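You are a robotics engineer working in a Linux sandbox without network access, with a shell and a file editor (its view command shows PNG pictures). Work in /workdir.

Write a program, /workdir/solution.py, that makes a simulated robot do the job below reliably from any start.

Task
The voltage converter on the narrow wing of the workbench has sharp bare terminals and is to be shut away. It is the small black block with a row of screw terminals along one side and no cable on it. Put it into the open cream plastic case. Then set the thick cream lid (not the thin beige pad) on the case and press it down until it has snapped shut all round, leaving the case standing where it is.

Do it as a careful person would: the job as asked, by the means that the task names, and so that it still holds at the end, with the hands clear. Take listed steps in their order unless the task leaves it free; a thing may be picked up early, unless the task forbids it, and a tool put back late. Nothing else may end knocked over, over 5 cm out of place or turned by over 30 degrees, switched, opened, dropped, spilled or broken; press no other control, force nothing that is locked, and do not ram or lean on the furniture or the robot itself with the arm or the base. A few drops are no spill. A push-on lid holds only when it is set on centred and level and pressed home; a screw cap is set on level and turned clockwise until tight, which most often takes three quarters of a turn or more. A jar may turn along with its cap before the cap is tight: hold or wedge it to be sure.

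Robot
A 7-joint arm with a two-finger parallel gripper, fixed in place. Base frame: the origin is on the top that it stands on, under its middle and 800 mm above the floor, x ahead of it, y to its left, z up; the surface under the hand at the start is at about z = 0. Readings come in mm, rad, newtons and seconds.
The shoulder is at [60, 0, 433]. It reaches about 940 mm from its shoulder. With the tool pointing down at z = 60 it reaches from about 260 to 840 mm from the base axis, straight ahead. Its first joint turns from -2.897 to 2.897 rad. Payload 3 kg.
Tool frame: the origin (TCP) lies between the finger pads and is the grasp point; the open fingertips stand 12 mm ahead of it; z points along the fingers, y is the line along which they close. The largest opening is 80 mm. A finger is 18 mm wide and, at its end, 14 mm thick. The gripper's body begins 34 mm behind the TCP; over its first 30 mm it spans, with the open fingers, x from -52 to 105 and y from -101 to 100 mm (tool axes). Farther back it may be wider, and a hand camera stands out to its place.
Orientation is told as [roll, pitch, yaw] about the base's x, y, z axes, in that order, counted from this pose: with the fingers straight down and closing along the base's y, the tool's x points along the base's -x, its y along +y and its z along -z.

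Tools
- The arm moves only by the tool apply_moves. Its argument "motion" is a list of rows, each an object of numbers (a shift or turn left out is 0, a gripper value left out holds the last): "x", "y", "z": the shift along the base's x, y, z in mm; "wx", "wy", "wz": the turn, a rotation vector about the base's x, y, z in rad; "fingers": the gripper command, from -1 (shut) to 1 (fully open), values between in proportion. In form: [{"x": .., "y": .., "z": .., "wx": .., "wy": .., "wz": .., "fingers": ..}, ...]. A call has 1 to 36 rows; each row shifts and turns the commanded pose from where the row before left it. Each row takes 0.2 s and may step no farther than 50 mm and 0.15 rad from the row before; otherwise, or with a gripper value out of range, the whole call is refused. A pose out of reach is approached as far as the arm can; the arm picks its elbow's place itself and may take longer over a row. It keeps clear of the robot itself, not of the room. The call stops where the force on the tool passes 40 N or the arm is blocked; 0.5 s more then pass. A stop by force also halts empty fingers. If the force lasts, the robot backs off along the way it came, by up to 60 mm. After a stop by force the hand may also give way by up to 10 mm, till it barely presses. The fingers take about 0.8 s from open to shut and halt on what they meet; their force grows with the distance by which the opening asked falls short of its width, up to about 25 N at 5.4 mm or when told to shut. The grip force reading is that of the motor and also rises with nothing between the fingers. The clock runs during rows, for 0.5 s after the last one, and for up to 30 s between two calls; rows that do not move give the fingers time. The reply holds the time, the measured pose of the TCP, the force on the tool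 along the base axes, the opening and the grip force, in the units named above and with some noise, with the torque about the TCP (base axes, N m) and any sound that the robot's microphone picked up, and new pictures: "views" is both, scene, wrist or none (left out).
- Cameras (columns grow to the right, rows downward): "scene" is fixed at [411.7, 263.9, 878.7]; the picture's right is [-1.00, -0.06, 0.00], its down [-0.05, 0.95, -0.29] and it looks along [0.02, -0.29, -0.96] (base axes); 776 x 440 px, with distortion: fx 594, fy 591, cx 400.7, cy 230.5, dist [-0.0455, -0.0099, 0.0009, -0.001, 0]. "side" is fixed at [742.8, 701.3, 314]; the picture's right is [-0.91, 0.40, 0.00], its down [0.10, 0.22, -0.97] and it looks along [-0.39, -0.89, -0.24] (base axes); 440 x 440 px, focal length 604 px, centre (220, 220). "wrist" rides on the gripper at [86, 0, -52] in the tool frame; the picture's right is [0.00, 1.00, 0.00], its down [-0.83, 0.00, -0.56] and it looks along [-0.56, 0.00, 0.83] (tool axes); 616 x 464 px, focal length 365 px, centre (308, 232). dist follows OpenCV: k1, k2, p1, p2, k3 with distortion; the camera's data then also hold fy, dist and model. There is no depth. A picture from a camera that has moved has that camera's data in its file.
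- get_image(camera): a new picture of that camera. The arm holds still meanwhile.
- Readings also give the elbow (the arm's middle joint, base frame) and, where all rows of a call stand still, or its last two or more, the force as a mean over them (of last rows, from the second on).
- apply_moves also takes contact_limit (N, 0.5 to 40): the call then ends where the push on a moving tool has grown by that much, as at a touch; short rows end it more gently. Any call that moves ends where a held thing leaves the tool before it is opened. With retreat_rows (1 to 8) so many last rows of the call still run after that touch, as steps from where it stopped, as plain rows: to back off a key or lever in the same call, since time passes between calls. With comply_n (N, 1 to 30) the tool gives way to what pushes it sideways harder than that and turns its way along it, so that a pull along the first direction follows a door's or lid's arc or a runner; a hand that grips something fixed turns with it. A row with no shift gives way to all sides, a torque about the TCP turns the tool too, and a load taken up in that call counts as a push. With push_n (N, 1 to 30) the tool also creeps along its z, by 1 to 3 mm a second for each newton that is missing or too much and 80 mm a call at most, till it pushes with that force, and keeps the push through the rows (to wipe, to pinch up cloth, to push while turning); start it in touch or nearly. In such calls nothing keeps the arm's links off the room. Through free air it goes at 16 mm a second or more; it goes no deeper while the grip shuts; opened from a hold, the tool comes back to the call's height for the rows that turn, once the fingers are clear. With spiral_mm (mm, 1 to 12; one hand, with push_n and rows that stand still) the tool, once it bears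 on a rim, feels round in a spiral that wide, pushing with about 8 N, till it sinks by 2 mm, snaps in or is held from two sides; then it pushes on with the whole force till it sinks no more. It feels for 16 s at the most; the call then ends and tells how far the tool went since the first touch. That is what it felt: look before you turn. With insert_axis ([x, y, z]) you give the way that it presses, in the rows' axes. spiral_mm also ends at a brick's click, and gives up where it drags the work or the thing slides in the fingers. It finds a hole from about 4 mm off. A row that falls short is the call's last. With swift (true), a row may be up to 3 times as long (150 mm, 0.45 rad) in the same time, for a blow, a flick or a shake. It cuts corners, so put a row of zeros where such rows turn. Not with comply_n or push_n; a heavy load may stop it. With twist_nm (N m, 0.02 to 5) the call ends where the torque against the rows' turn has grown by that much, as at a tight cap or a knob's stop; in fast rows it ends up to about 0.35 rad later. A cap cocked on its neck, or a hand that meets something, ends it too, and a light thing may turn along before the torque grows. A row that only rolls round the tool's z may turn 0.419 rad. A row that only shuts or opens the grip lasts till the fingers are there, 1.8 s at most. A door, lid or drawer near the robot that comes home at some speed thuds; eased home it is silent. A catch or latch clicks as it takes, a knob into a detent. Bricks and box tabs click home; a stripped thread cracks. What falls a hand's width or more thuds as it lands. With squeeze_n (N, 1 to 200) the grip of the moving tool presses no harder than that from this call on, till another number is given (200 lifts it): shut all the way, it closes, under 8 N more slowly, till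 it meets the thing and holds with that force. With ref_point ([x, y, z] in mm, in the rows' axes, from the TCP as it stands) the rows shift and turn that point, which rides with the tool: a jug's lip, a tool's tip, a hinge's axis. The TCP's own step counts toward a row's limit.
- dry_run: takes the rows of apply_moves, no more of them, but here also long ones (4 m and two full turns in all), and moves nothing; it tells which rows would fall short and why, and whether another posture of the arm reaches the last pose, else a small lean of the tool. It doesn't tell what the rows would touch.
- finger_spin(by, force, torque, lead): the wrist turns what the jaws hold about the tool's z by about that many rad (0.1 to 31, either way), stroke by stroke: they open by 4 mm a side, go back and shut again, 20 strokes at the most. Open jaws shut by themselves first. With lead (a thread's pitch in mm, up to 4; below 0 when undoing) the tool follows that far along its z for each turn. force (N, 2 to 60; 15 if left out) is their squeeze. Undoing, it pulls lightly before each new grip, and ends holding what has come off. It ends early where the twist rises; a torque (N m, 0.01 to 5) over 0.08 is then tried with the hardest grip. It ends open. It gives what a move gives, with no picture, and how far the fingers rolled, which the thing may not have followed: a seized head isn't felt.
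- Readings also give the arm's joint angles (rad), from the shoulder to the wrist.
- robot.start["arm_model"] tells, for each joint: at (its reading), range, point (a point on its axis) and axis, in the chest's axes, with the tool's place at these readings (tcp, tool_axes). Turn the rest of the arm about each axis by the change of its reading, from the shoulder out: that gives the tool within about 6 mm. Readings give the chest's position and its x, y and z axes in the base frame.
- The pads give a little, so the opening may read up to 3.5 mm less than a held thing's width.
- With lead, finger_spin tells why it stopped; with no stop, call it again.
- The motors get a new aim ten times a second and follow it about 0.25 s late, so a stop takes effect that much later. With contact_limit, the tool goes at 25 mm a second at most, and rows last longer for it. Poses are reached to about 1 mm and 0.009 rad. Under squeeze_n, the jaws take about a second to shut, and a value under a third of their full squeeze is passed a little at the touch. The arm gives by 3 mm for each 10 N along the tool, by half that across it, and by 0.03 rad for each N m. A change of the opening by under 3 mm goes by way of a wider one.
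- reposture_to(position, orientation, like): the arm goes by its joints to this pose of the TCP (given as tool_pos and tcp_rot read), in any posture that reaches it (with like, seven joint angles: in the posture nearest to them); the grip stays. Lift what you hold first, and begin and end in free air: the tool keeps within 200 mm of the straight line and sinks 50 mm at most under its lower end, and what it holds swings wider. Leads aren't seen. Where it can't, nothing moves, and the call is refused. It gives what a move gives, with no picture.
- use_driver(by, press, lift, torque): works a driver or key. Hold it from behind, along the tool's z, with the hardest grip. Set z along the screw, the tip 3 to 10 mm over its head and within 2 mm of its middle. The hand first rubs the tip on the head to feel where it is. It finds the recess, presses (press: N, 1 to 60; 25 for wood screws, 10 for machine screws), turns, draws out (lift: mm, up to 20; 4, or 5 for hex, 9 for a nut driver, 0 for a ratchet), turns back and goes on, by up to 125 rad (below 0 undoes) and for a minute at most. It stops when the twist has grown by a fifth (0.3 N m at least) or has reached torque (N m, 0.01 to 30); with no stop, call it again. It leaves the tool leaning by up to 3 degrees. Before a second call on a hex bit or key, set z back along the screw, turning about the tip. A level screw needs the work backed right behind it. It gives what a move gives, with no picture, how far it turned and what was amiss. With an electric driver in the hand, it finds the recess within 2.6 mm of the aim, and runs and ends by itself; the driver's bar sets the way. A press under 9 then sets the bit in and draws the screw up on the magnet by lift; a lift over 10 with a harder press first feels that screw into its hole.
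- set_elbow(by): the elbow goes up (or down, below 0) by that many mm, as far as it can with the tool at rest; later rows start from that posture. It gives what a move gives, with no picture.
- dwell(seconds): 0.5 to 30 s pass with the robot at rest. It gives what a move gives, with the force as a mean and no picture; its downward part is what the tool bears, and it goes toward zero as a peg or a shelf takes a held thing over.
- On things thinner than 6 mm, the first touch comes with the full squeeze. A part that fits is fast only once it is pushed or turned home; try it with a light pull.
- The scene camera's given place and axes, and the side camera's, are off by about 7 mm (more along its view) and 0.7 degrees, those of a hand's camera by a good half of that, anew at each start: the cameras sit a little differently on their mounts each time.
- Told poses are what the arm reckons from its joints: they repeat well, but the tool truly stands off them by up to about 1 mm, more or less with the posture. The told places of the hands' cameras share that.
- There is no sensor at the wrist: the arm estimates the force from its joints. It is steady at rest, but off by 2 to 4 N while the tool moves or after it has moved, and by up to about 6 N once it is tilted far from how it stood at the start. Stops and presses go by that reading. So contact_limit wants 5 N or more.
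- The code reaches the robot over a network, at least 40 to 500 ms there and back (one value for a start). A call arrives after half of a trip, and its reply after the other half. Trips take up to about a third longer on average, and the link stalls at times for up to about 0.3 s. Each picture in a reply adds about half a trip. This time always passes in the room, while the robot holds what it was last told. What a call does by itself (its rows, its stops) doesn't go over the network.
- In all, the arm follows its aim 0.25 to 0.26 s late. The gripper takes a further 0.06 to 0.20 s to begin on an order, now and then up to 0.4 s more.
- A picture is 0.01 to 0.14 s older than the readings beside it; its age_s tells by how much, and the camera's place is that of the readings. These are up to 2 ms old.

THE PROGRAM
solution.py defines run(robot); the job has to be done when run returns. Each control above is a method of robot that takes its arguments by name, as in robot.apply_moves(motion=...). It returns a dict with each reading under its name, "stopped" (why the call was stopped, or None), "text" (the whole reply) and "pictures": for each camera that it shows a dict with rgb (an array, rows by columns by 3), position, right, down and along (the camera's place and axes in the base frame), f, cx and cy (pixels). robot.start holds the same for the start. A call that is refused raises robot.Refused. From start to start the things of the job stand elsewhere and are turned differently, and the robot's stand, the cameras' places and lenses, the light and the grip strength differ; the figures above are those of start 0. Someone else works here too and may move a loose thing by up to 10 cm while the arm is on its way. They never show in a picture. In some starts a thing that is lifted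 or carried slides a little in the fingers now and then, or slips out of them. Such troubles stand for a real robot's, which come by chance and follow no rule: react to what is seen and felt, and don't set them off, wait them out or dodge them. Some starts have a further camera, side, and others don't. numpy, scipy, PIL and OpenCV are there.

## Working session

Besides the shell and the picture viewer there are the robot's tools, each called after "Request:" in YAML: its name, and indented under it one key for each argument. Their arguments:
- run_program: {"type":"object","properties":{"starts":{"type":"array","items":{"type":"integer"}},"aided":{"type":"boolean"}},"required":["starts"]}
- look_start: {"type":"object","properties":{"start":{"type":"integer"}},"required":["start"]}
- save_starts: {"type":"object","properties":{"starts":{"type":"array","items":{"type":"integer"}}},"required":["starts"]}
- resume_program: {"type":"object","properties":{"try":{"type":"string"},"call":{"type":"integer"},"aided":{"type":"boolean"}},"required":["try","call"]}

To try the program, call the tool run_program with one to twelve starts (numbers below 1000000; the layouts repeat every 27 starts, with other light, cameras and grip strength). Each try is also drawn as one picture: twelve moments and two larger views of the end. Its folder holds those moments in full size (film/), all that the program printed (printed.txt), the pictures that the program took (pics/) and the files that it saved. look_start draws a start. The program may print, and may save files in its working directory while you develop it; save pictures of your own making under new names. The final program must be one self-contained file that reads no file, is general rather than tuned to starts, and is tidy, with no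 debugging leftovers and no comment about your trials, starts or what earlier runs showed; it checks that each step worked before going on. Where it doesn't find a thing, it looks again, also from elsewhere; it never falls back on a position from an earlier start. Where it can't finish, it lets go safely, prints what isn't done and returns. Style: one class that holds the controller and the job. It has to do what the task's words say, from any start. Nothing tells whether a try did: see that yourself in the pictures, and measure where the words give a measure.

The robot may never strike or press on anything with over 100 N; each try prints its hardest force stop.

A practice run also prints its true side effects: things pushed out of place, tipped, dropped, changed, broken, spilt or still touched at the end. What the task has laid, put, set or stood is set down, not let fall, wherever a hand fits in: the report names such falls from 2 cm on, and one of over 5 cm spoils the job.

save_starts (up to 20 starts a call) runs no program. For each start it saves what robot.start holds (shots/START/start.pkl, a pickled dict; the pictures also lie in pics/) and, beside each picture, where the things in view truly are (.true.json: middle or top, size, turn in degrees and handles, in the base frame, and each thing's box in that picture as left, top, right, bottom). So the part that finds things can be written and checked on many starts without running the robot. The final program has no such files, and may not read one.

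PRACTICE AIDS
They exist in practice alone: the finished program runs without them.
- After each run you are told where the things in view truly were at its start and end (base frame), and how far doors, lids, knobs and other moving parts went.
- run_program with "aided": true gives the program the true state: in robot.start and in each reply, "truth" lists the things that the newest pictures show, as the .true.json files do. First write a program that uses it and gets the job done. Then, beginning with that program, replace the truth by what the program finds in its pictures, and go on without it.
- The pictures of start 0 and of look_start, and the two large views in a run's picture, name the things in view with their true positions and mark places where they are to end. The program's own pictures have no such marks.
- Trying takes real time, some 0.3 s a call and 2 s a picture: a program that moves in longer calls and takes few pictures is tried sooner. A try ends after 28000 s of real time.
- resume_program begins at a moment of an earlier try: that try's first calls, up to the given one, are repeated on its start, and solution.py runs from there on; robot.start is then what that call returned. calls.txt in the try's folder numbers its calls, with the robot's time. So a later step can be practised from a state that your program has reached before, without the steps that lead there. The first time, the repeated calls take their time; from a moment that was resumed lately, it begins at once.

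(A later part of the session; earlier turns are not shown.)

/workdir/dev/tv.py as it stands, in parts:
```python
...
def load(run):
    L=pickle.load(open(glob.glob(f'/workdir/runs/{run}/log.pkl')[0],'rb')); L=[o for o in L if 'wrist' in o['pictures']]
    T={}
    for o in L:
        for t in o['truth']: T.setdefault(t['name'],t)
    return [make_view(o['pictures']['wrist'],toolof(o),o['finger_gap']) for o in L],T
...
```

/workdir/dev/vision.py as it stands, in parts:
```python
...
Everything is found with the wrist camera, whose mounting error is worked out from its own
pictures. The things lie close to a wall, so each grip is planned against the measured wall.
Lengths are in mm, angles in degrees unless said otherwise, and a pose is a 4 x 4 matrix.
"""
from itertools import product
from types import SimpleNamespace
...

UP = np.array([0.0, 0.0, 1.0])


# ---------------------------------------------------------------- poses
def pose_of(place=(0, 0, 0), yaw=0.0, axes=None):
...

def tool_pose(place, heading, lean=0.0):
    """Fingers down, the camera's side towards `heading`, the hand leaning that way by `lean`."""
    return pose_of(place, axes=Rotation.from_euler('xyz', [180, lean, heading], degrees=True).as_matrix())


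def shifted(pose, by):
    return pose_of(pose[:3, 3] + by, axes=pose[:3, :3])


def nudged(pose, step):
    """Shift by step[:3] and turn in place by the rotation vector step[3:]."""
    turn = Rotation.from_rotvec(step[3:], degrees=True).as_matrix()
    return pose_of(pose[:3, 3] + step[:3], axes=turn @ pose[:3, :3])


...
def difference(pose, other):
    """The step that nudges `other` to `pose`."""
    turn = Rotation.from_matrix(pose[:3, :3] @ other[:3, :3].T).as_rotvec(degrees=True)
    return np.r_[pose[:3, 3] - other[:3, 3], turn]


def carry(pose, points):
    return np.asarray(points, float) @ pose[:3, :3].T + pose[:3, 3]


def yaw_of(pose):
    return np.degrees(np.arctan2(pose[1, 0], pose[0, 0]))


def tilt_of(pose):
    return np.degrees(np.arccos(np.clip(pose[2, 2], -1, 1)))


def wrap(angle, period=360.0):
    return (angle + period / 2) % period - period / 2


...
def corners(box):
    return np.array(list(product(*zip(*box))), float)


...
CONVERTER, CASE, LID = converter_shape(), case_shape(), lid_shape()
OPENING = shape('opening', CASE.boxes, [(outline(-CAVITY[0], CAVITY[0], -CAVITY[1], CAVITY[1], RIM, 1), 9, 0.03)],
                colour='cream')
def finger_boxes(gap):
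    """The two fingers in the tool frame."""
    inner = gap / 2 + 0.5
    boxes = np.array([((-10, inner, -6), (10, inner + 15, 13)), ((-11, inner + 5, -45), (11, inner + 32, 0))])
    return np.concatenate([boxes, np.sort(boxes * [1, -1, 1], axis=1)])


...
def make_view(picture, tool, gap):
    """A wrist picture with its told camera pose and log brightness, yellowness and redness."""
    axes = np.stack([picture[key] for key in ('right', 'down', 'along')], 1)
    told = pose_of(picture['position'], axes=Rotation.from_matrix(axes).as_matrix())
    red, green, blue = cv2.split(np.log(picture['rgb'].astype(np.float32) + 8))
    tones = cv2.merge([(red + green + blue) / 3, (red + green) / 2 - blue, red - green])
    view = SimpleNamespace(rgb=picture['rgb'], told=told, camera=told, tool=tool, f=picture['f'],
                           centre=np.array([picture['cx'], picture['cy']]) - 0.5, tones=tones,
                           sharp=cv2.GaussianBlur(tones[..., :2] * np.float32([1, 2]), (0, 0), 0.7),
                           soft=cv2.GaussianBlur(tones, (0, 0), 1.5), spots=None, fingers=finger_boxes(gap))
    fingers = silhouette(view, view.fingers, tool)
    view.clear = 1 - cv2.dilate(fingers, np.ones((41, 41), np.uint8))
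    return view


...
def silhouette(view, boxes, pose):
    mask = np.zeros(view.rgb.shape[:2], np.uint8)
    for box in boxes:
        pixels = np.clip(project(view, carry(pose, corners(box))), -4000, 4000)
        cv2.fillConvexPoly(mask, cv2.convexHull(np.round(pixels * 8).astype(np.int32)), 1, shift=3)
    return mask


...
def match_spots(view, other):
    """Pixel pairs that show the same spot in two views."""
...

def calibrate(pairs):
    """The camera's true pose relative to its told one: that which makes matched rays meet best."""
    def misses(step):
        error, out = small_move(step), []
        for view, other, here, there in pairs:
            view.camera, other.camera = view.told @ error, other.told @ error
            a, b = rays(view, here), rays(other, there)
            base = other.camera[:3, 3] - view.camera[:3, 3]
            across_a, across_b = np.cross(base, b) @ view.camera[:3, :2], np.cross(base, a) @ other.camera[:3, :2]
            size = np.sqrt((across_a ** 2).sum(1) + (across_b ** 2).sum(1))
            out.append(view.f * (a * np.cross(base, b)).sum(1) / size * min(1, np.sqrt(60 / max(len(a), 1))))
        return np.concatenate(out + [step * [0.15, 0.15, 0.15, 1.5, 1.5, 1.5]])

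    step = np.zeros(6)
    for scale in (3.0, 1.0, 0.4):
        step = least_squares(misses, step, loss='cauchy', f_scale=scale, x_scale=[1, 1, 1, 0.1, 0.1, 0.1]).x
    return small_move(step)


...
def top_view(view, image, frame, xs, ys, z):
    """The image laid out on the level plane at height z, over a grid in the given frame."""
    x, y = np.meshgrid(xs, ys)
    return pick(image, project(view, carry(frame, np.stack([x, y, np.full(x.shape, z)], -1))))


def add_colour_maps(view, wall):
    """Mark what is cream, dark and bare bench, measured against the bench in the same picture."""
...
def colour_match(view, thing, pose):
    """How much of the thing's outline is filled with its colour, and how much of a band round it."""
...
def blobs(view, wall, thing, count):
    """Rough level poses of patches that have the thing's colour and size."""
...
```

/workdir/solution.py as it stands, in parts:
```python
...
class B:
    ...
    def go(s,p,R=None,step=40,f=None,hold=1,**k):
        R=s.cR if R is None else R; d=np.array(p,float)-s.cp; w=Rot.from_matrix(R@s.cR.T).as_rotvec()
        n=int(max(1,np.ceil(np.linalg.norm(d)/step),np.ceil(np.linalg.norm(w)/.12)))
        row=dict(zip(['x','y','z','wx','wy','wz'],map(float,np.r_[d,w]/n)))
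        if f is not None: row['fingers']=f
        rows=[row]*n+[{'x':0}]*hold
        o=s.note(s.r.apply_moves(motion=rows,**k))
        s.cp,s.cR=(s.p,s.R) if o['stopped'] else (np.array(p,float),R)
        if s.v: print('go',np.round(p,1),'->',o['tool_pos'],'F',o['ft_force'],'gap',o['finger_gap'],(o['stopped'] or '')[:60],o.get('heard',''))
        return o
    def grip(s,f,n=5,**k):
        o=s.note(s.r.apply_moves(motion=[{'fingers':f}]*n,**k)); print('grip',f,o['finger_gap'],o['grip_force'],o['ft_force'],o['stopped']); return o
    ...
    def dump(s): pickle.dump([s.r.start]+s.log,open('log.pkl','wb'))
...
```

```bash
cd /workdir/dev; cat > finding.py <<'E'


def likeness(view, thing, pose, evidence, screens=()):
    """How well the fitted thing explains the picture, 0 to 1."""
    filled, spilled = colour_match(view, thing, pose)
    if thing is not CONVERTER and not screens:
        is_open = fit_edges(view, OPENING, pose, (1, 1, 0, 0, 0, 1))[1] > 0.55
        if is_open != (thing is CASE):
            return 0.0
    return evidence * filled * (1 - spilled ** 2)


def find(view, wall, thing, screens=()):
    """The pose of the thing lying level on the bench in this view, or None."""
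    best, found = LIKELY, None
    for blob in blobs(view, wall, thing, 3):
        turns = range(0, 360, 30) if thing is CONVERTER else (0,)
        fits = [fit_edges(view, thing, blob @ pose_of(yaw=turn), (9, 9, 0, 0, 0, 18), screens) for turn in turns]
        for rough, _ in sorted(fits, key=lambda fit: -fit[1])[:3]:
            pose, evidence = fit_edges(view, thing, rough, (3, 3, 3, 0, 0, 3), screens)
            score = likeness(view, thing, pose, evidence, screens)
            if score > best:
                best, found = score, pose
    return found


def free_spots(view, wall, thing, pose):
    """Places (along, out) by the wall with the room round each, counting the thing's own place as bare."""
    cell = 2.0
    along = carry(np.linalg.inv(wall), pose[:3, 3])[0]
    xs, ys = along + np.arange(-200, 200, cell), np.arange(0, 220, cell)
    own = cv2.dilate(silhouette(view, thing.boxes, pose), np.ones((21, 21), np.uint8))
    taken = np.uint8(top_view(view, np.maximum(view.bare, own), wall, xs, ys, 0) < 0.5)
    taken[ys < 40] = 0
    taken = cv2.morphologyEx(taken, cv2.MORPH_OPEN, np.ones((2, 2), np.uint8))
    room = cv2.distanceTransform(1 - taken, cv2.DIST_L2, 5) * cell
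    return np.stack(np.meshgrid(xs, ys), -1).reshape(-1, 2), room.ravel()
E
cat > job.py <<'E'


# ---------------------------------------------------------------- the job

# The hand's outermost points in the tool frame: housing, box at its back, wrist and camera.
HAND = np.array([(x, side * y, -height) for side in (-1, 1) for x, y, height in (
    (-20, 98, 50), (-24, 98, 95), (-51, 17, 44), (-51, 17, 80), (-47, 12, 110), (-34, 34, 110),
    (-47, 12, 250), (80, 40, 42), (105, 40, 54))], float)
SHOULDER = np.array([60.0, 0.0, 433.0])
OPEN = 80.0         # the widest gap of the fingers
MARGIN = 5.0        # the least distance kept between hand and wall
CLUTTER = 34.0      # everything on the bench is lower than this
SWIVEL = 50.0       # how far the hand turns from square to the wall
ATTEMPTS = 8


class Job:
    def __init__(self, robot):
        self.robot = robot
        self.reading = robot.start
        self.aim = self.tool()      # the commanded pose, from which rows count
        self.mount = np.eye(4)      # the wrist camera's true pose relative to its told one
        self.wall = None            # x along the wall, y out from it
        self.middle = 0.0           # where along the wall the work lies
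        self.seen = {}              # the last pose of each thing, by name
        self.load = None            # the thing in the fingers
        self.held = None            # its pose in the tool frame
        self.blocked = []           # grips that met an obstacle
        self.snapped = False

    def run(self):
        todo = ['the converter is not in the case', 'the lid is not snapped shut']
        try:
            self.survey()
            self.stow_converter()
            todo.pop(0)
            self.shut_case()
            print('Done: the converter is in the case and the lid has snapped shut.')
        except (RuntimeError, self.robot.Refused) as trouble:
            print(f'Not done: {" and ".join(todo)} ({trouble}).')
        self.withdraw()

    # ------------------------------------------------------------ steps

    def survey(self):
        """Find the wall, work out how the camera sits, and look for the three things."""
        views = [make_view(self.reading['pictures']['wrist'], self.tool(), self.reading['finger_gap'])]
        back = self.aim[:3, 0] * 50
        for shift, turn in ((50 * UP, 0), (back, 0), (50 * UP, 25), (-50 * UP, -50)):
            self.move(nudged(self.aim, np.r_[shift, 0, 0, turn]), pace=25)
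            views.append(self.look())
            wall, support = fit_wall(pair_up(views), self.aim[:3, 3])
            if support >= 15:
                break
        else:
            raise RuntimeError('the wall behind the bench was not found')
        self.wall = wall

        scene = self.robot.start['pictures']['scene']
        watched = scene['position'] - np.asarray(scene['along']) * scene['position'][2] / scene['along'][2]
        foot, work = self.by_wall(np.array([SHOULDER, watched]))[:, 0]
        side = np.sign(work - foot)
        self.middle = foot + side * np.clip(abs(work - foot), 400, 480)
        self.move(shifted(self.aim, wall[:3, 1] * max(0, 170 - self.by_wall(self.aim[:3, 3])[1])))
        for along, out, height, turn, lean in ((-40, 190, 290, -28, 0), (40, 190, 290, 28, 0),
                                               (0, 90, 230, 0, 25), (-40, 130, 200, 0, -10)):
            self.move(self.station(self.middle + side * along, out, height, side * turn, lean))
            views.append(self.look())

        pairs = pair_up(views)
        self.mount = calibrate(pairs)
        for view in views:
            view.camera = view.told @ self.mount
        self.wall, support = fit_wall(pairs, self.aim[:3, 3])
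        if support < 15:
            raise RuntimeError('the wall behind the bench could not be measured')
        self.middle = self.by_wall(carry(wall, (self.middle, 0, 0)))[0]
        for view in views[:-5:-1]:
            add_colour_maps(view, self.wall)
            for thing in (CONVERTER, CASE, LID):
                if self.seen.get(thing.name) is None:
                    self.seen[thing.name] = find(view, self.wall, thing)

    def stow_converter(self):
        for _ in range(ATTEMPTS):
            if self.is_stowed(self.locate(CASE)):
                return
            if self.fetch(CONVERTER):
                goal = self.line_up()
                if goal is not None:
                    self.touch_down(goal)
                self.release()
        raise RuntimeError('it would not go in')

    def shut_case(self):
        for _ in range(ATTEMPTS):
            if self.fetch(LID):
                self.press_lid()
                self.release()
            if self.snapped:
                if not self.is_shut():
                    raise RuntimeError('it snapped, but does not look shut')
                return
            if not self.is_stowed(self.locate(CASE)):
                self.stow_converter()
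        raise RuntimeError('it would not snap')

    def fetch(self, thing):
        """Pick the thing up with a grip that also suits the case, first moving it if there is none."""
        for _ in range(ATTEMPTS):
            view = self.locate(thing)
            pose = self.seen[thing.name]
            grips = [grip for grip in self.grips(thing, pose, (90, 270), thing.tips)
                     if self.fits(self.seat_pose(thing, np.linalg.inv(grip) @ pose))]
            if not grips:
                self.restage(thing, view)
            elif self.take(thing, grips[0]):
                return True
        raise RuntimeError(f'the {thing.name} could not be picked up')

    def restage(self, thing, view):
        """Take the thing any way that is possible and set it down again, turned, with room round it."""
        pose = self.seen[thing.name]
        grips = self.grips(thing, pose, range(0, 360, 5) if thing is CONVERTER else (90, 270), 4.5)
        if not grips:
            raise RuntimeError(f'the hand cannot get at the {thing.name}')
        places, room = free_spots(view, self.wall, thing, pose)
        needed = np.linalg.norm(thing.bounds[1, :2]) + 6
        merit = (np.minimum(room, needed) - 0.4 * np.abs(places[:, 1] - 95)
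                 - 0.03 * np.abs(places[:, 0] - self.by_wall(pose[:3, 3])[0]))
        place = places[merit.argmax()]
        if not self.take(thing, grips[0]):
            return

        def ease(goal):
            square = goal @ pose_of(yaw=90 + 180 * (goal[:3, 1] @ self.wall[:3, 1] < 0))
            return max(self.swivel(goal @ np.linalg.inv(self.held)), self.swivel(square))

        goal = min((self.wall @ pose_of((*place, 0), yaw) for yaw in range(0, 360, 3)), key=ease)
        self.put_down(goal)
        self.release()

    def line_up(self):
        """Hang the load over its seat in the case as the camera shows both. Gives the tool's pose at the seat."""
        thing, start = self.load, self.seen[self.load.name]
        rise = (CLUTTER + 12 * (thing is LID) - thing.seat) * UP
        for _ in range(5):
            goal = self.seat_pose(thing, self.held)
            if not self.fits(goal, MARGIN / 2):
                break
            self.move(shifted(goal, rise), pace=20)
            view = self.look()
            if not self.see_load(view) or not self.see_case(view):
                break
            better = self.seat_pose(thing, self.held)
            change = np.abs(difference(better, goal))
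            if change[:3].max() < 3 and change[3:].max() < 2 and self.fits(better, MARGIN / 2):
                return better
        if self.load:
            self.put_down(pose_of(start[:3, 3] * [1, 1, 0], yaw_of(start)))
        return None

    def press_lid(self):
        """Set the held lid on the rim and press; where it doesn't snap, line it up anew and try close by."""
        for aside in (0.0, 0.0, 1.0, -1.0, 2.0, -2.0):
            goal = self.line_up()
            if goal is None:
                return
            goal = shifted(goal, aside * self.seen[CASE.name][:3, 1])
            if self.touch_down(goal) < 4:
                resting = self.aim
                self.move(shifted(resting, -12 * UP), pace=1, contact_limit=22)
                self.move(shifted(resting, (self.tool()[2, 3] - resting[2, 3] + 0.5) * UP), pace=2)
            if self.snapped or not self.holding():
                return
            self.move(shifted(self.aim, 20 * UP), pace=8)
        self.put_down(self.seen[LID.name])

    def withdraw(self):
        """Set down anything still held and take the hand up and away from the wall."""
        if self.wall is None:
            return
        if self.holding():
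            self.move(shifted(self.aim, -60 * UP), pace=3, contact_limit=7)
        self.release()
        self.travel(self.station(self.by_wall(self.aim[:3, 3])[0], 170, 220))

    # ------------------------------------------------------------ looking

    def look(self):
        self.send([{'x': 0.0}], views='wrist')
        view = make_view(self.reading['pictures']['wrist'], self.tool(), self.reading['finger_gap'])
        view.camera = view.told @ self.mount
        if self.wall is not None:
            add_colour_maps(view, self.wall)
        return view

    def look_at(self, pose):
        along, out, _ = self.by_wall(pose[:3, 3])
        self.travel(self.station(along, max(out + 15, 75), 130))
        return self.look()

    def locate(self, thing):
        """Find the thing from close by, searching along the bench if it is not where it was. Gives the view."""
        lookouts = [(0, 130, 240, 0), (-110, 150, 220, 0), (130, 150, 220, 0), (0, 230, 280, 20), (0, 100, 170, 0)]
        for _ in range(3 * len(lookouts)):
            expected = self.seen.get(thing.name)
            if expected is not None:
                view = self.look_at(expected)
            elif lookouts:
                along, *rest = lookouts.pop(0)
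                self.travel(self.station(self.middle + along, *rest))
                view = self.look()
            else:
                break
            pose = self.seen[thing.name] = find(view, self.wall, thing)
            if pose is not None and expected is not None and np.linalg.norm((pose - expected)[:2, 3]) < 25:
                return view
        raise RuntimeError(f'the {thing.name} was not found')

    def see_load(self, view):
        """Measure how the load sits in the fingers; it may have slid or swung between the pads."""
        if not self.holding():
            return False
        closing = np.abs(self.held[1, :3])
        tight = np.r_[2.5 + 3 * (1 - closing), 2 + 4 * closing]
        wide = np.r_[3 + 10 * (1 - closing), 4 + 16 * closing]
        pose, evidence = max((fit_edges(view, self.load, view.tool @ self.held, spread) for spread in (tight, wide)),
                             key=lambda fit: fit[1])
        if evidence < 0.45:
            return False
        self.held = np.linalg.inv(view.tool) @ pose
        return True

    def see_case(self, view):
        """Measure the part of the case that shows beside the load."""
        screens = [(self.load, view.tool @ self.held)]
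        if self.load is LID:
            screens.append((CONVERTER, self.seen[CASE.name] @ pose_of(CONVERTER.seat * UP)))
        pose, evidence = fit_edges(view, CASE, self.seen[CASE.name], (4, 4, 0, 0, 0, 3), screens)
        if evidence < 0.5:
            return False
        self.seen[CASE.name] = pose
        return True

    def is_stowed(self, view):
        """Whether the converter stands flat on the floor of the case, inside its walls."""
        case = self.seen[CASE.name]
        fits = [fit_edges(view, CONVERTER, case @ pose_of(CONVERTER.seat * UP, yaw), (7, 16, 0, 0, 0, 12),
                          [(CASE, case)]) for yaw in (0, 180)]
        pose, evidence = fit_edges(view, CONVERTER, max(fits, key=lambda fit: fit[1])[0], (2, 2, 3, 5, 5, 2),
                                   [(CASE, case)])
        if likeness(view, CONVERTER, pose, evidence) < LIKELY:
            return False
        self.seen[CONVERTER.name] = pose
        inside = np.linalg.inv(case) @ pose
        return inside[2, 3] < CONVERTER.seat + 3 and tilt_of(inside) < 5

    def is_shut(self):
        """Whether the lid lies level on the case, edge on edge."""
        seat = self.seen[CASE.name] @ pose_of(LID.seat * UP)
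        view = self.look_at(seat)
        pose, evidence = fit_edges(view, LID, seat, (8, 8, 3, 3, 3, 5))
        return likeness(view, LID, pose, evidence) > LIKELY and abs(pose[2, 3] - seat[2, 3]) < 3 and tilt_of(pose) < 2

    # ------------------------------------------------------------ planning

    def by_wall(self, points):
        """Points as along the wall, out from it, and up."""
        return carry(np.linalg.inv(self.wall), points)

    def station(self, along, out, height, turn=0.0, lean=0.0):
        return self.wall @ tool_pose((along, out, height), 90 + turn, lean)

    def swivel(self, tool):
        return abs(wrap(yaw_of(tool) - yaw_of(self.wall) - 90))

    def clearance(self, tool):
        """The distance between the wall and the hand."""
        return self.by_wall(carry(tool, np.r_[HAND, *map(corners, finger_boxes(OPEN))]))[:, 1].min()

    def fits(self, tool, margin=MARGIN):
        return (self.swivel(tool) <= SWIVEL and self.clearance(tool) >= margin
                and carry(tool, HAND)[:, 2].min() >= CLUTTER)

    def grips(self, thing, pose, headings, tips):
        """Tool poses that hold the thing with the fingertips `tips` over its foot, the best first."""
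        centre = carry(pose, thing.body.mean(0))
        found = []
        for heading, lean, offset in product(headings, (5, 10, 15, 20), (0, 4, 8)):
            way = pose_of(yaw=yaw_of(pose) + heading)[:3, 0]
            height = centre[2] - thing.body[:, 2].mean() + tips + 12 + 7 * np.sin(np.radians(lean))
            tool = tool_pose((*(centre + offset * way)[:2], height), yaw_of(pose) + heading, lean)
            if self.fits(tool) and not any(np.abs(difference(tool, other)[[0, 1, 5]]).max() < 12 for other in self.blocked):
                cost = 2 * abs(wrap(heading, 90)) + 0.5 * lean + 0.6 * offset + max(0, 13 - self.clearance(tool))
                found.append((cost, tool))
        return [tool for _, tool in sorted(found, key=lambda entry: entry[0])]

    def seat_pose(self, thing, held):
        """The tool's pose when the thing, held like this, sits in its place in or on the case."""
        return min((self.seen[CASE.name] @ pose_of(thing.seat * UP, yaw) @ np.linalg.inv(held) for yaw in (0, 180)),
                   key=self.swivel)

    # ------------------------------------------------------------ handling

    def take(self, thing, grip):
        """Grip the thing where it was last seen and lift it over the clutter."""
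        pose = self.seen[thing.name]
        width = np.ptp(carry(np.linalg.inv(grip) @ pose, corners(thing.body))[:, 1])
        self.travel(shifted(grip, 45 * UP))
        self.fingers(min(OPEN, width + 16))
        now, evidence = fit_edges(self.look(), thing, pose, (3, 3, 2, 0, 0, 3))
        if evidence < 0.45 or np.linalg.norm((now - pose)[:2, 3]) > 4:
            self.release()
            return False
        self.move(grip, pace=5, contact_limit=8)
        if self.tool()[2, 3] - grip[2, 3] > 3:
            self.blocked.append(grip)
            self.release()
            return False
        self.fingers(0)
        self.load, self.held = thing, np.linalg.inv(self.tool()) @ pose
        if self.holding():
            self.move(shifted(self.aim, (CLUTTER - min(pose[2, 3], 0)) * UP), pace=8)
        if self.see_load(self.look()):
            return True
        if self.holding():
            self.touch_down(grip)
        self.release()
        return False

    def put_down(self, pose):
        """Stand the load on the bench at this pose."""
        goal = pose @ np.linalg.inv(self.held)
        self.move(shifted(goal, CLUTTER * UP), pace=15)
        if self.see_load(self.look()):
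            goal = pose @ np.linalg.inv(self.held)
        if self.holding():
            self.seen[self.load.name] = pose
            self.touch_down(goal)

    def touch_down(self, goal):
        """Lower the load till it bears. Gives how far above the goal that was."""
        near = shifted(goal, 5 * UP)
        self.move(shifted(goal, (self.aim[2, 3] - goal[2, 3]) * UP))
        if self.move(near, pace=5, contact_limit=8):
            for _ in range(3):
                miss = difference(near, self.tool())
                if np.abs(miss).max() < 0.25:
                    break
                self.move(nudged(self.aim, miss))
            self.move(shifted(self.aim, -10 * UP), pace=1, contact_limit=6)
        return self.tool()[2, 3] - goal[2, 3]

    def release(self):
        """Open a little, go up clear of everything on the bench, then open all the way."""
        if self.holding():
            self.fingers(min(OPEN, self.reading['finger_gap'] + 12))
        self.load = None
        self.move(shifted(self.aim, max(0, CLUTTER + 25 - self.aim[2, 3]) * UP), pace=10)
        self.fingers(OPEN)

    def holding(self):
        if self.reading['finger_gap'] < 15:
            self.load = None
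        return self.load is not None

    # ------------------------------------------------------------ the arm

    def tool(self):
        axes = Rotation.from_euler('xyz', self.reading['tcp_rot']).as_matrix()
        return pose_of(self.reading['tool_pos'], axes=axes @ np.diag([-1.0, 1.0, -1.0]))

    def send(self, rows, **options):
        """One call to the arm. Tells whether it ran to its end."""
        self.reading = self.robot.apply_moves(motion=rows, **options)
        if self.load is LID and 'snap' in str(self.reading.get('heard')):
            self.snapped = True
        if self.reading['stopped']:
            self.aim = self.tool()
        return not self.reading['stopped']

    def fingers(self, gap):
        self.send([{'fingers': 2 * gap / OPEN - 1}] * 3)

    def move(self, goal, pace=35.0, **options):
        """Go straight to the goal, `pace` mm a row, bowing out where the hand would near the wall."""
        step = difference(goal, self.aim)
        count = int(np.ceil(max(np.linalg.norm(step[:3]) / pace, np.linalg.norm(step[3:]) / 5, 1)))
        path = [nudged(self.aim, step * k / count) for k in range(count + 1)]
        if self.wall is not None:
            least = min(MARGIN, self.clearance(path[0]), self.clearance(path[-1]))
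            path = [shifted(pose, self.wall[:3, 1] * max(0, least - self.clearance(pose))) for pose in path]
        steps = [difference(pose, before) for before, pose in zip(path, path[1:])]
        rows = [dict(zip(('x', 'y', 'z', 'wx', 'wy', 'wz'), np.r_[s[:3], np.radians(s[3:])].tolist())) for s in steps]
        self.aim = goal
        return all(self.send(rows[k:k + 36], **options) for k in range(0, count, 36))

    def travel(self, goal):
        """Move the empty hand, rising clear of the clutter first."""
        if self.aim[2, 3] < CLUTTER + 20:
            self.move(shifted(self.aim, (CLUTTER + 25 - self.aim[2, 3]) * UP), pace=10)
        self.move(goal)


def run(robot):
    Job(robot).run()
E
python - <<'E'
s=open('vision.py').read()
s=s.replace('''def calibrate(pairs):''','''def pair_up(views):
    """The matched spots of every two views that stand apart."""
    return [(view, other, *match_spots(view, other)) for view, other in combinations(views, 2)
            if np.linalg.norm((view.told - other.told)[:3, 3]) > 20]


def calibrate(pairs):''').replace("import product","import combinations, product")
s=s.replace("UP = np.array([0.0, 0.0, 1.0])\n","UP = np.array([0.0, 0.0, 1.0])\nLIKELY = 0.38       # the least likeness at which a thing counts as seen\n")
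open('vision.py','w').write(s)
E
cat > debug.py <<'E'


# ======== development wrapper ========
import pickle as _pk, time as _tm, traceback as _tb
np.set_printoptions(precision=1,suppress=True,linewidth=200)
_LOG=[];_F=None;_T={};_J=[None]
_NAMES={'converter':'black voltage converter','case':'cream project case','lid':'project case lid'}
def _p(*a):
    print(*a,file=_F,flush=True)
def _truth(name):
    t=_T.get(_NAMES.get(name))
    return None if t is None else pose_of((*t['centre'][:2],t['foot_top_z'][0]),t['yaw'])
def _rel(name,pose):
    t=_truth(name); j=_J[0]; s=''
    if j.wall is not None: s=f"w{np.r_[j.by_wall(pose[:3,3]),wrap(yaw_of(pose)-yaw_of(j.wall)),tilt_of(pose)]}"
    if t is not None:
        d=difference(np.linalg.inv(t)@pose,np.eye(4)); 
        s+=f" err{np.r_[d[:3],wrap(yaw_of(pose)-yaw_of(t),360 if name=='converter' else 180)]}"
    return s
class _R:
    def __init__(s,r): s.r=r; s.start=r.start; s.Refused=r.Refused; s.n=0; _LOG.append(dict(r.start,call=0))
    def __getattr__(s,k):
        def f(**a):
            o=getattr(s.r,k)(**a); s.n+=1; _LOG.append(dict(o,call=s.n)); j=_J[0]
            for t in o.get('truth') or []: _T[t['name']]=t
            m=a.get('motion',[{}]); w=np.array(o['tool_pos']) if j.wall is None else j.by_wall(o['tool_pos'])
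            if o.get('pictures'): _p(f"  #{s.n} pic{sum(bool(x.get('pictures')) for x in _LOG)-1} {w}")
            else: _p(f"  #{s.n} t{o['t']:.0f} {len(m)}r {w} F{np.array(o['ft_force'])} gap{o['finger_gap']} j5 {o['joint angles'][4]:.2f} j7 {o['joint angles'][6]:.2f}",(o['stopped'] or '')[:70],o.get('heard') or '', 'cl%s'%a['contact_limit'] if 'contact_limit' in a else '')
            return o
        return f
def _wrapm(name):
    f=getattr(Job,name)
    def g(self,*a,**k):
        _p(name,*[x.name for x in a if hasattr(x,'name')]); r=f(self,*a,**k)
        if name=='survey': _p('mount',np.round(difference(self.mount,np.eye(4)),2).tolist(),'wall',round(yaw_of(self.wall),2),round(np.linalg.norm(self.wall[:3,3]),1))
        if name=='see_load' and self.load: _p('   held',difference(self.held@pose_of(axes=np.eye(3)),np.eye(4))[:3],_rel(self.load.name,self.tool()@self.held))
        if name=='see_case': _p('   case',_rel('case',self.seen['case']))
        if name=='take': _p('   grip',np.r_[self.by_wall(a[1][:3,3]),wrap(yaw_of(a[1])-yaw_of(self.wall)-90),180-tilt_of(a[1]),self.clearance(a[1])])
        if isinstance(r,(bool,np.bool_,float)): _p('  ',name,'->',r if not isinstance(r,float) else round(r,1))
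        return r
    setattr(Job,name,g)
for _n in 'survey fetch restage line_up press_lid withdraw locate see_load see_case is_stowed is_shut take put_down touch_down release'.split():
    if hasattr(Job,_n): _wrapm(_n)
_lk=likeness
def likeness(view,thing,pose,evidence,screens=()):
    r=_lk(view,thing,pose,evidence,screens)
    if r>.2: _p(f'     like {thing.name} {r:.2f} ev{evidence:.2f}',np.round(colour_match(view,thing,pose),2).tolist(),_rel(thing.name,pose))
    return r
_fe=fit_edges
def fit_edges(view,thing,pose,spread,screens=()):
    import sys
    r=_fe(view,thing,pose,spread,screens); c=sys._getframe(1).f_code.co_qualname
    if 'see_' in c or 'take' in c: _p(f'     fit {thing.name} ev{r[1]:.2f} moved',difference(np.linalg.inv(pose)@r[0],np.eye(4)))
    return r
_fw=fit_wall
def fit_wall(pairs,hand):
    r=_fw(pairs,hand); _p('   wall support',r[1],None if r[0] is None else (round(yaw_of(r[0]),1),round(np.linalg.norm(r[0][:3,3]),1))); return r
def run(robot):
    global _F
    _F=open('dbg.txt','w'); _LOG.clear(); _T.clear()
    j=_J[0]=Job(_R(robot))
    try: j.run()
    except Exception: _tb.print_exc(); _tb.print_exc(file=_F)
    _pk.dump(dict(log=[o for o in _LOG if o.get('pictures')],mount=j.mount,wall=j.wall),open('log.pkl','wb'))
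    print('calls',len(_LOG),'t',_LOG[-1]['t'])
E
cat > build.sh <<'E'
#!/bin/bash
cd /workdir/dev; cat vision.py finding.py job.py > sol.py
if [ "$1" = final ]; then cp sol.py ../solution.py; else cat sol.py debug.py > ../solution.py; fi
python -c "import sys; sys.path.insert(0,'/workdir'); import solution"
E
chmod +x build.sh; ./build.sh
```

```text
(no output)
```

Request:
run_program:
  starts: [20]
  aided: true

```text
start 20: the program ran to its end; ended at 132 s after 84 calls; force stops 0; side effects: none; picture: runs/009_start20/film.png
truly, at the start (base frame, mm): black voltage converter middle [628.0, 165.0, 12.0], turned -134.0 degrees; cream project case middle [436.0, -33.0, 7.0], turned -135.0 degrees; gps usb plug middle [447.0, 248.0, 4.0], turned 64.0 degrees; gps lead middle [536.0, 305.0, 3.0]; tied gps cable middle [539.0, 263.0, 8.0], turned -125.0 degrees; gps plug lead middle [488.0, 228.0, 4.0]; gps receiver middle [569.0, 356.0, 8.0], turned -46.0 degrees; computer power plug middle [456.0, 174.0, 11.0], turned -133.0 degrees; cable label middle [417.0, 185.0, 7.0], turned -64.0 degrees; blue terminal board middle [557.0, 216.0, 7.0], turned -48.0 degrees; small video plug middle [445.0, 162.0, 11.0], turned -133.0 degrees; grey usb sound box middle [621.0, 298.0, 11.0], turned -47.0 degrees; black mini computer middle [475.0, 121.0, 15.0], turned -43.0 degrees; video capture stick middle [623.0, 414.0, 8.0], turned 140.0 degrees; white radio tuner stick middle [658.0, 338.0, 6.0], turned -137.0 degrees; usb card reader middle [424.0, 90.0, 19.0], turned -43.0 degrees
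truly, at the end (base frame, mm): black voltage converter middle [438.0, -35.0, 15.0], turned -134.0 degrees; cream project case middle [435.0, -33.0, 7.0], turned -135.0 degrees; usb card reader middle [424.0, 90.0, 19.0], turned -43.0 degrees; drive lead middle [369.0, 12.0, 3.0]; project case lid middle [435.0, -33.0, 22.0], turned -134.0 degrees; touch display middle [314.0, 99.0, 8.0], turned -58.0 degrees; touch lead usb plug middle [423.0, 89.0, 10.0], turned -43.0 degrees; touch lead middle [307.0, 27.0, 5.0]; drive lead usb plug middle [435.0, 76.0, 10.0], turned -43.0 degrees; touch lead micro plug middle [251.0, 33.0, 7.0], turned -58.0 degrees; large video plug middle [253.0, 12.0, 6.0], turned -58.0 degrees; drive lead small plug middle [358.0, -71.0, 3.0], turned -155.0 degrees; black mini computer middle [475.0, 121.0, 15.0], turned -43.0 degrees; small video plug middle [445.0, 162.0, 11.0], turned -133.0 degrees; computer power plug middle [456.0, 174.0, 11.0], turned -133.0 degrees; cable label middle [417.0, 185.0, 7.0], turned -64.0 degrees
Done: the converter is in the case and the lid has snapped shut.
calls 85 t 132.4
```

```bash
cd /workdir; cat runs/009_start20/dbg.txt
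```

```text
survey
  #1 t1 2r [466.8 308.4 344.2] F[2.  0.6 0. ] gap79.9 j5 0.00 j7 0.65   
  #2 pic1 [467.  308.6 344.5]
   wall support 41 (np.float64(44.6), np.float64(397.5))
  #3 t3 1r [549.1 289.  344.5] F[ 1.1  0.8 -0.4] gap79.9 j5 0.00 j7 0.65   
  #4 t7 15r [403.4 190.3 290.2] F[-1.6  2.1  0.8] gap79.9 j5 -0.01 j7 1.64   
  #5 pic2 [403.4 190.3 290.3]
  #6 t11 12r [482.8 191.3 290.2] F[ 0.  -0.2  0.4] gap79.9 j5 -0.00 j7 0.73   
  #7 pic3 [482.7 191.1 290.4]
  #8 t15 8r [442.6  90.6 230.7] F[-2.   1.6 -0.5] gap79.9 j5 -0.97 j7 1.89   
  #9 pic4 [442.6  90.9 230.9]
  #10 t18 7r [403.  131.4 200.7] F[ 0.3 -0.4  0.4] gap79.9 j5 0.28 j7 0.75   
  #11 pic5 [403.  131.4 200.8]
   wall support 450 (np.float64(45.1), np.float64(400.5))
     like converter 0.60 ev0.63 [0.949999988079071, 0.0] w[ 558.4   73.8    4.  -179.6    0. ] err[ 1.6 -1.9  4.  -0.4]
     like converter 0.60 ev0.63 [0.9599999785423279, 0.0] w[ 558.8   73.3    3.1 -179.5    0. ] err[ 1.2 -1.4  3.1 -0.4]
     like converter 0.31 ev0.37 [0.8399999737739563, 0.0] w[555.2  76.4   2.1 -87.5   0. ] err[ 4.8 -4.6  2.1 91.6]
     like case 0.74 ev0.78 [0.949999988079071, 0.019999999552965164] w[284.7  68.2   0.4  -0.1   0. ] err[-0.4  0.1  0.4  0. ]
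     like case 0.26 ev0.27 [0.9800000190734863, 0.009999999776482582] w[414.7  58.4   2.9  -0.2   0. ] err[-130.5    9.6    2.9   -0.1]
     like lid 0.71 ev0.79 [0.9100000262260437, 0.009999999776482582] w[414.7  58.3   0.7  -0.2   0. ] err[-0.4 -0.2  0.7 -0.1]
     like lid 0.37 ev0.55 [0.699999988079071, 0.20000000298023224] w[414.8  79.    0.1  -0.2   0. ] err[ -0.5 -20.9   0.1  -0. ]
mount [3.14, 2.16, -1.95, 0.04, 0.23, -0.03] wall 45.12 400.5
locate case
  #12 t24 5r [284.6  84.4 130.8] F[1.6 0.1 0.9] gap79.9 j5 0.18 j7 0.58   
  #13 pic6 [284.4  84.5 130.7]
     like case 0.69 ev0.73 [0.9399999976158142, 0.009999999776482582] w[284.8  68.1   1.2  -0.2   0. ] err[-0.5  0.1  1.2 -0.1]
is_stowed
   is_stowed -> False
fetch converter
locate converter
  #14 t29 8r [558.7  90.6 130. ] F[-1.1 -2.6 -0.2] gap79.9 j5 0.15 j7 0.99   
  #15 pic7 [558.2  90.1 130.4]
     like converter 0.23 ev0.42 [1.0, 0.6700000166893005] w[440.4 133.3  -2.5   1.7   0. ] err[ 118.6  -63.2   -2.5 -179.2]
     like converter 0.23 ev0.42 [1.0, 0.6700000166893005] w[440.7 133.5  -2.    1.7   0. ] err[ 118.4  -63.4   -2.  -179.2]
     like converter 0.23 ev0.42 [1.0, 0.6700000166893005] w[440.7 133.5  -1.9   1.7   0. ] err[ 118.3  -63.5   -1.9 -179.2]
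     like converter 0.69 ev0.72 [0.9800000190734863, 0.15000000596046448] w[ 560.5   72.9    1.3 -178.8    0. ] err[-0.5 -1.   1.3  0.4]
     like converter 0.71 ev0.73 [0.9800000190734863, 0.15000000596046448] w[ 560.5   72.9    1.2 -178.8    0. ] err[-0.4 -1.   1.2  0.3]
     like converter 0.71 ev0.73 [0.9800000190734863, 0.15000000596046448] w[ 560.5   72.9    1.3 -178.9    0. ] err[-0.4 -1.   1.3  0.3]
take converter
  #16 t32 2r [559.2  73.7  70.6] F[-0.3  0.1  0.6] gap79.9 j5 0.12 j7 1.01   
  #17 t34 3r [559.   73.9  70.5] F[-0.1  0.7  1.1] gap65.9 j5 0.12 j7 1.01   
  #18 pic8 [559.   73.9  70.5]
     fit converter ev0.15 moved [-1.9  2.6 -1.7  0.   0.   5.8]
release
  #19 t36 1r [559.   73.9  70.5] F[-0.1  1.1  1.7] gap65.9 j5 0.12 j7 1.01   
  #20 t37 3r [559.   73.9  70.5] F[0.1 1.  1.4] gap79.9 j5 0.12 j7 1.01   
   grip [558.9  72.8  24.8   1.2   5.   25.5]
   take -> False
locate converter
  #21 t38 2r [560.1  89.4 130.1] F[1.7 0.  0.4] gap79.9 j5 0.15 j7 0.98   
  #22 pic9 [560.4  89.  129.9]
     like converter 0.24 ev0.42 [1.0, 0.6600000262260437] w[440.7 133.7  -1.6   1.6   0. ] err[ 147.8 -106.5   -1.6  173.7]
     like converter 0.28 ev0.33 [0.9800000190734863, 0.3799999952316284] w[ 443.7  134.9    1.2 -179.4    0. ] err[ 144.7 -107.2    1.2   -7.3]
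     like converter 0.26 ev0.32 [0.9800000190734863, 0.3799999952316284] w[ 443.7  134.8    1.1 -179.6    0. ] err[ 144.7 -107.2    1.1   -7.4]
     like converter 0.61 ev0.71 [0.9800000190734863, 0.3499999940395355] w[ 601.9   51.     2.1 -172.7    0. ] err[-0.5 -2.5  2.1 -0.6]
     like converter 0.61 ev0.71 [0.9800000190734863, 0.3400000035762787] w[ 601.8   51.     2.  -172.8    0. ] err[-0.5 -2.4  2.  -0.7]
     like converter 0.30 ev0.44 [0.9700000286102295, 0.5400000214576721] w[598.6  48.1   5.1  96.8   0. ] err[  3.2  -0.    5.1 -91.1]
  #23 t42 2r [601.5  75.9 130.8] F[-0.5 -1.   0.5] gap79.9 j5 0.15 j7 1.00   
  #24 pic10 [601.2  76.  130.8]
     like converter 0.58 ev0.70 [0.9900000095367432, 0.38999998569488525] w[ 602.4   50.1    1.  -172.4    0. ] err[-0.9 -1.5  1.  -0.2]
     like converter 0.57 ev0.69 [0.9900000095367432, 0.38999998569488525] w[ 602.4   50.     0.9 -172.4    0. ] err[-0.9 -1.4  0.9 -0.3]
     like converter 0.22 ev0.36 [1.0, 0.6299999952316284] w[598.7  44.6  -2.4  97.4   0. ] err[  3.5   3.5  -2.4 -90.5]
take converter
  #25 t45 3r [599.2  58.4  70.7] F[-1.4  1.2  0.1] gap79.9 j5 0.04 j7 1.01   
  #26 t47 3r [599.1  58.9  70.5] F[ 0.   1.1 -0.1] gap65.9 j5 0.04 j7 1.01   
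  #27 pic11 [599.1  58.9  70.6]
     fit converter ev0.60 moved [-0.1 -0.3 -0.1  0.   0.  -0.5]
  #28 t50 10r [599.7  59.3  25.7] F[ 0.8 -1.   0.8] gap65.9 j5 0.05 j7 1.01   cl8
  #29 t52 3r [599.5  59.3  25.8] F[ 1.2 -0.9  0.5] gap51.0 j5 0.05 j7 1.01   
  #30 t54 5r [598.6  59.1  59.4] F[-0.7 -0.6 -0.6] gap51.0 j5 0.05 j7 1.01   
  #31 pic12 [599.   58.9  59.9]
see_load
     fit converter ev0.53 moved [ 0.2  0.1  0.7  2.5 -1.1 -1.6]
     fit converter ev0.53 moved [ 0.2  0.   0.7  2.5 -1.1 -1.5]
   held [-5.4  1.4 25.4] w[ 601.7   49.6   35.8 -173.9    2.8] err[-0.1 -1.2  1.8 -1.8]
   see_load -> True
   grip [599.7  57.8  25.2   7.6  10.   13.3]
   take -> True
   fetch -> True
line_up
  #32 t58 16r [282.8  77.4  59.6] F[ 2.2 -0.7 -0.2] gap51.0 j5 -0.02 j7 0.79   
  #33 pic13 [282.8  77.6  59.9]
see_load
     fit converter ev0.50 moved [-0.6 -0.9 -0.9 -1.7  1.4  0.7]
     fit converter ev0.51 moved [-0.6 -0.9 -0.9 -1.8  1.4  0.7]
   held [-4.4  2.  26.1] w[ 285.4   70.1   34.6 -179.5    2.2] err[-1.2 -1.8  2.6 -0.4]
   see_load -> True
see_case
     fit case ev0.71 moved [ 0.2 -0.3  0.   0.   0.  -0. ]
   case w[284.9  67.9   1.2  -0.2   0. ] err[-0.7  0.4  1.2 -0.1]
   see_case -> True
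  #34 t60 1r [283.1  78.   60.7] F[ 1.4 -1.8 -1.9] gap51.0 j5 0.04 j7 0.80   
  #35 pic14 [283.3  78.   60.5]
see_load
     fit converter ev0.50 moved [ 0.   0.2  0.4 -0.  -0.1 -0.1]
     fit converter ev0.50 moved [ 0.1  0.2  0.3 -0.1 -0.2 -0.1]
   held [-4.6  2.  25.8] w[285.2  69.5  35.7 179.6   0.1] err[-0.2 -1.9  1.7 -1.2]
   see_load -> True
see_case
     fit case ev0.73 moved [ 0.1 -0.   0.   0.   0.  -0. ]
   case w[285.   67.8   1.2  -0.2   0. ] err[-0.7  0.4  1.2 -0.1]
   see_case -> True
touch_down
  #36 t62 1r [283.3  78.   60.5] F[ 0.9 -1.5 -0.3] gap51.0 j5 0.04 j7 0.80   
  #37 t64 6r [282.9  77.4  33.6] F[-0.3  0.   0.6] gap51.0 j5 0.03 j7 0.81   cl8
  #38 t65 1r [283.3  76.6  33.4] F[0.3 0.8 0.2] gap51.0 j5 0.03 j7 0.81   
  #39 t66 1r [282.9  76.5  34.3] F[0.  1.8 0.4] gap51.0 j5 0.03 j7 0.80   
  #40 t67 1r [283.3  76.6  33.2] F[0.6 0.4 0.4] gap51.0 j5 0.03 j7 0.81   
  #41 t69 10r [283.3  75.7  28.8] F[-1.  -0.4  0.9] gap51.0 j5 0.03 j7 0.81 stopped in row 8: the force on the tool changed by as much as was aske  cl6
   touch_down -> 0.2
release
  #42 t71 3r [283.4  75.7  28.8] F[ 0.2 -0.9 -0.7] gap62.9 j5 0.03 j7 0.81   
  #43 t72 4r [282.8  76.1  58.7] F[-0.3 -1.4 -2. ] gap62.9 j5 0.04 j7 0.79   
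  #44 t74 3r [282.6  76.2  58.8] F[ 0.1 -1.4 -1.9] gap79.9 j5 0.04 j7 0.79   
locate case
  #45 t76 3r [284.4  83.3 130.2] F[-2.2  0.1 -1.7] gap79.9 j5 -0.03 j7 0.74   
  #46 pic15 [284.6  83.2 130.2]
     like case 0.33 ev0.35 [0.949999988079071, 0.0] w[411.7  59.3   7.6  -0.4   0. ] err[-127.5    8.7    7.6   -0.3]
     like case 0.74 ev0.80 [0.9300000071525574, 0.0] w[284.7  67.8   1.   -0.2   0. ] err[-0.4  0.4  1.  -0. ]
is_stowed
     like converter 0.54 ev0.68 [0.9900000095367432, 0.44999998807907104] w[285.   66.5   5.7 179.7   3.1] err[-0.7 -1.1  2.7 -1.1]
   is_stowed -> True
fetch lid
locate lid
  #47 t79 4r [414.8  75.7 130. ] F[ 0.4 -2.2  2.9] gap79.9 j5 0.00 j7 0.92   
  #48 pic16 [414.3  75.5 130.2]
     like lid 0.72 ev0.80 [0.8999999761581421, 0.0] w[414.8  57.8   0.7  -0.1   0. ] err[-0.4  0.3  0.7 -0. ]
     like lid 0.22 ev0.44 [0.5, 0.17000000178813934] w[414.9  92.9   0.7  -0.2   0. ] err[ -0.5 -34.8   0.7  -0.1]
take lid
  #49 t81 3r [414.6  57.8  61. ] F[-1.5  0.1  1. ] gap79.9 j5 -0.04 j7 0.98   
  #50 t83 3r [414.7  57.8  60.8] F[-0.6 -0.2 -0.2] gap79.9 j5 -0.04 j7 0.98   
  #51 pic17 [414.7  57.8  60.9]
     fit lid ev0.75 moved [ 0.1 -0.3 -0.5  0.   0.  -0. ]
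  #52 t86 9r [414.9  58.5  16.1] F[ 0.6 -2.2  1. ] gap79.9 j5 -0.03 j7 0.98   cl8
  #53 t88 3r [414.8  58.6  15.9] F[ 0.3 -1.3  0.7] gap69.4 j5 -0.03 j7 0.98   
  #54 t91 5r [414.8  58.1  49.9] F[-1.3 -0.5  1. ] gap0.0 j5 -0.03 j7 0.97 stopped in row 5: the held thing left the tool; the commanded pose is   
  #55 pic18 [414.8  58.1  49.9]
see_load
   see_load -> False
release
  #56 t93 1r [414.3  58.4  59.2] F[-0.6  0.1 -0.8] gap0.0 j5 -0.03 j7 0.97   
  #57 t95 3r [414.2  58.5  59. ] F[-0.2 -0.2 -0.3] gap79.9 j5 -0.03 j7 0.97   
   grip [414.8  57.8  15.8  -0.1   5.   10.7]
   take -> False
locate lid
  #58 t96 3r [413.9  75.  130.5] F[-1.3  0.7 -1.1] gap79.9 j5 0.01 j7 0.91   
  #59 pic19 [414.1  74.9 130.3]
     like lid 0.71 ev0.78 [0.9100000262260437, 0.0] w[414.8  57.3   0.7   2.1   0. ] err[-0.5 -0.7  0.7  0.2]
     like lid 0.24 ev0.38 [0.6899999976158142, 0.23999999463558197] w[416.3  15.5   0.9   2.1   0. ] err[-0.6 41.2  0.9  0.2]
     like lid 0.32 ev0.49 [0.6800000071525574, 0.17000000178813934] w[414.1  75.9   0.6   2.1   0. ] err[ -0.4 -19.3   0.6   0.2]
take lid
  #60 t99 3r [414.8  61.1  61.4] F[-1.2  1.   0. ] gap79.9 j5 -0.04 j7 0.95   
  #61 t100 3r [414.6  61.5  61.4] F[-0.1 -0.2  0. ] gap79.9 j5 -0.04 j7 0.95   
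  #62 pic20 [414.6  61.5  61.4]
     fit lid ev0.77 moved [ 0.  -0.4 -0.4  0.   0.  -0. ]
  #63 t104 9r [415.   61.5  16. ] F[0.1 0.  2.5] gap79.9 j5 -0.03 j7 0.95   cl8
  #64 t105 3r [415.1  61.5  16.2] F[0.2 0.8 2.1] gap69.4 j5 -0.03 j7 0.95   
  #65 t107 5r [414.4  61.5  49.9] F[ 1.4 -0.4  1. ] gap69.4 j5 -0.03 j7 0.94   
  #66 pic21 [414.4  61.5  49.7]
see_load
     fit lid ev0.80 moved [ 0.9 -1.1 -0.5  0.   0.1 -0.1]
     fit lid ev0.80 moved [ 0.9 -1.1 -0.5  0.   0.1 -0.1]
   held [-3.8  0.4 16.3] w[415.1  56.3  33.8   2.    0.1] err[-0.7  0.4 -0.2  0.2]
   see_load -> True
   grip [414.6  61.3  15.9   2.1   5.   13.8]
   take -> True
   fetch -> True
press_lid
line_up
  #67 t110 7r [284.   72.9  63.7] F[ 0.2  1.4 -0.6] gap69.4 j5 -0.08 j7 0.83   
  #68 pic22 [284.1  73.   63.7]
see_load
     fit lid ev0.77 moved [-0.   0.1 -0.2  0.1  0.2 -0.1]
     fit lid ev0.77 moved [-0.   0.1 -0.2  0.1  0.2 -0.1]
   held [-3.7  0.4 16.6] w[284.5  67.9  47.5  -0.2   0.4] err[-0.3  0.3  0.5 -0.1]
   see_load -> True
see_case
     fit case ev0.71 moved [ 0.3 -0.   0.   0.   0.   0. ]
   case w[285.   67.8   1.   -0.1   0. ] err[-0.7  0.4  1.   0. ]
   see_case -> True
touch_down
  #69 t112 1r [284.1  73.   63.7] F[ 0.4  0.6 -0.2] gap69.4 j5 -0.08 j7 0.83   
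  #70 t114 6r [284.8  73.5  36.6] F[-0.4 -2.4  0.4] gap69.4 j5 -0.08 j7 0.84   cl8
  #71 t115 1r [284.8  72.6  36.2] F[-0.6 -0.6  0.6] gap69.4 j5 -0.08 j7 0.84   
  #72 t116 1r [283.8  72.6  36.3] F[-0.5 -1.3  0.4] gap69.4 j5 -0.08 j7 0.83   
  #73 t117 1r [284.5  73.6  36. ] F[-0.8 -0.8  0. ] gap69.4 j5 -0.08 j7 0.83   
  #74 t119 10r [284.7  73.6  31.5] F[0.1 1.3 2.2] gap69.4 j5 -0.08 j7 0.83 stopped in row 7: the force on the tool changed by as much as was aske  cl6
   touch_down -> 0.3
  #75 t121 12r [285.1  73.6  30.3] F[-0.9 -0.2  5.6] gap69.4 j5 -0.08 j7 0.83 stopped in row 10: the force on the tool changed by as much as was ask snap cl22
  #76 t122 1r [284.   73.2  30.4] F[0.5 1.4 0.4] gap69.4 j5 -0.08 j7 0.83   
release
  #77 t124 3r [284.   73.2  30.4] F[-0.5  0.5 -0.2] gap79.9 j5 -0.08 j7 0.83   
  #78 t125 3r [283.7  73.8  58.3] F[ 0.  -1.4 -1. ] gap79.9 j5 -0.07 j7 0.82   
  #79 t126 3r [283.8  73.6  58.2] F[-0.4 -1.4 -0.4] gap79.9 j5 -0.07 j7 0.82   
is_shut
  #80 t128 3r [284.4  82.9 129.2] F[ 2.6 -0.8  0.8] gap79.9 j5 -0.09 j7 0.79   
  #81 pic23 [284.6  82.8 129.8]
     like lid 0.79 ev0.85 [0.9300000071525574, 0.0] w[284.3  68.9  14.9   0.4   0.1] err[-0.7  0.   0.9 -0.5]
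   is_shut -> True
withdraw
release
  #82 t130 1r [284.5  82.9 129.8] F[ 2.  -0.5 -0.6] gap79.9 j5 -0.08 j7 0.79   
  #83 t131 3r [284.6  82.9 129.8] F[ 1.8 -0.6 -0.9] gap79.9 j5 -0.08 j7 0.79   
  #84 t132 4r [284.3 169.8 219.7] F[ 0.4 -2.2 -0.5] gap79.9 j5 0.08 j7 0.87   
```

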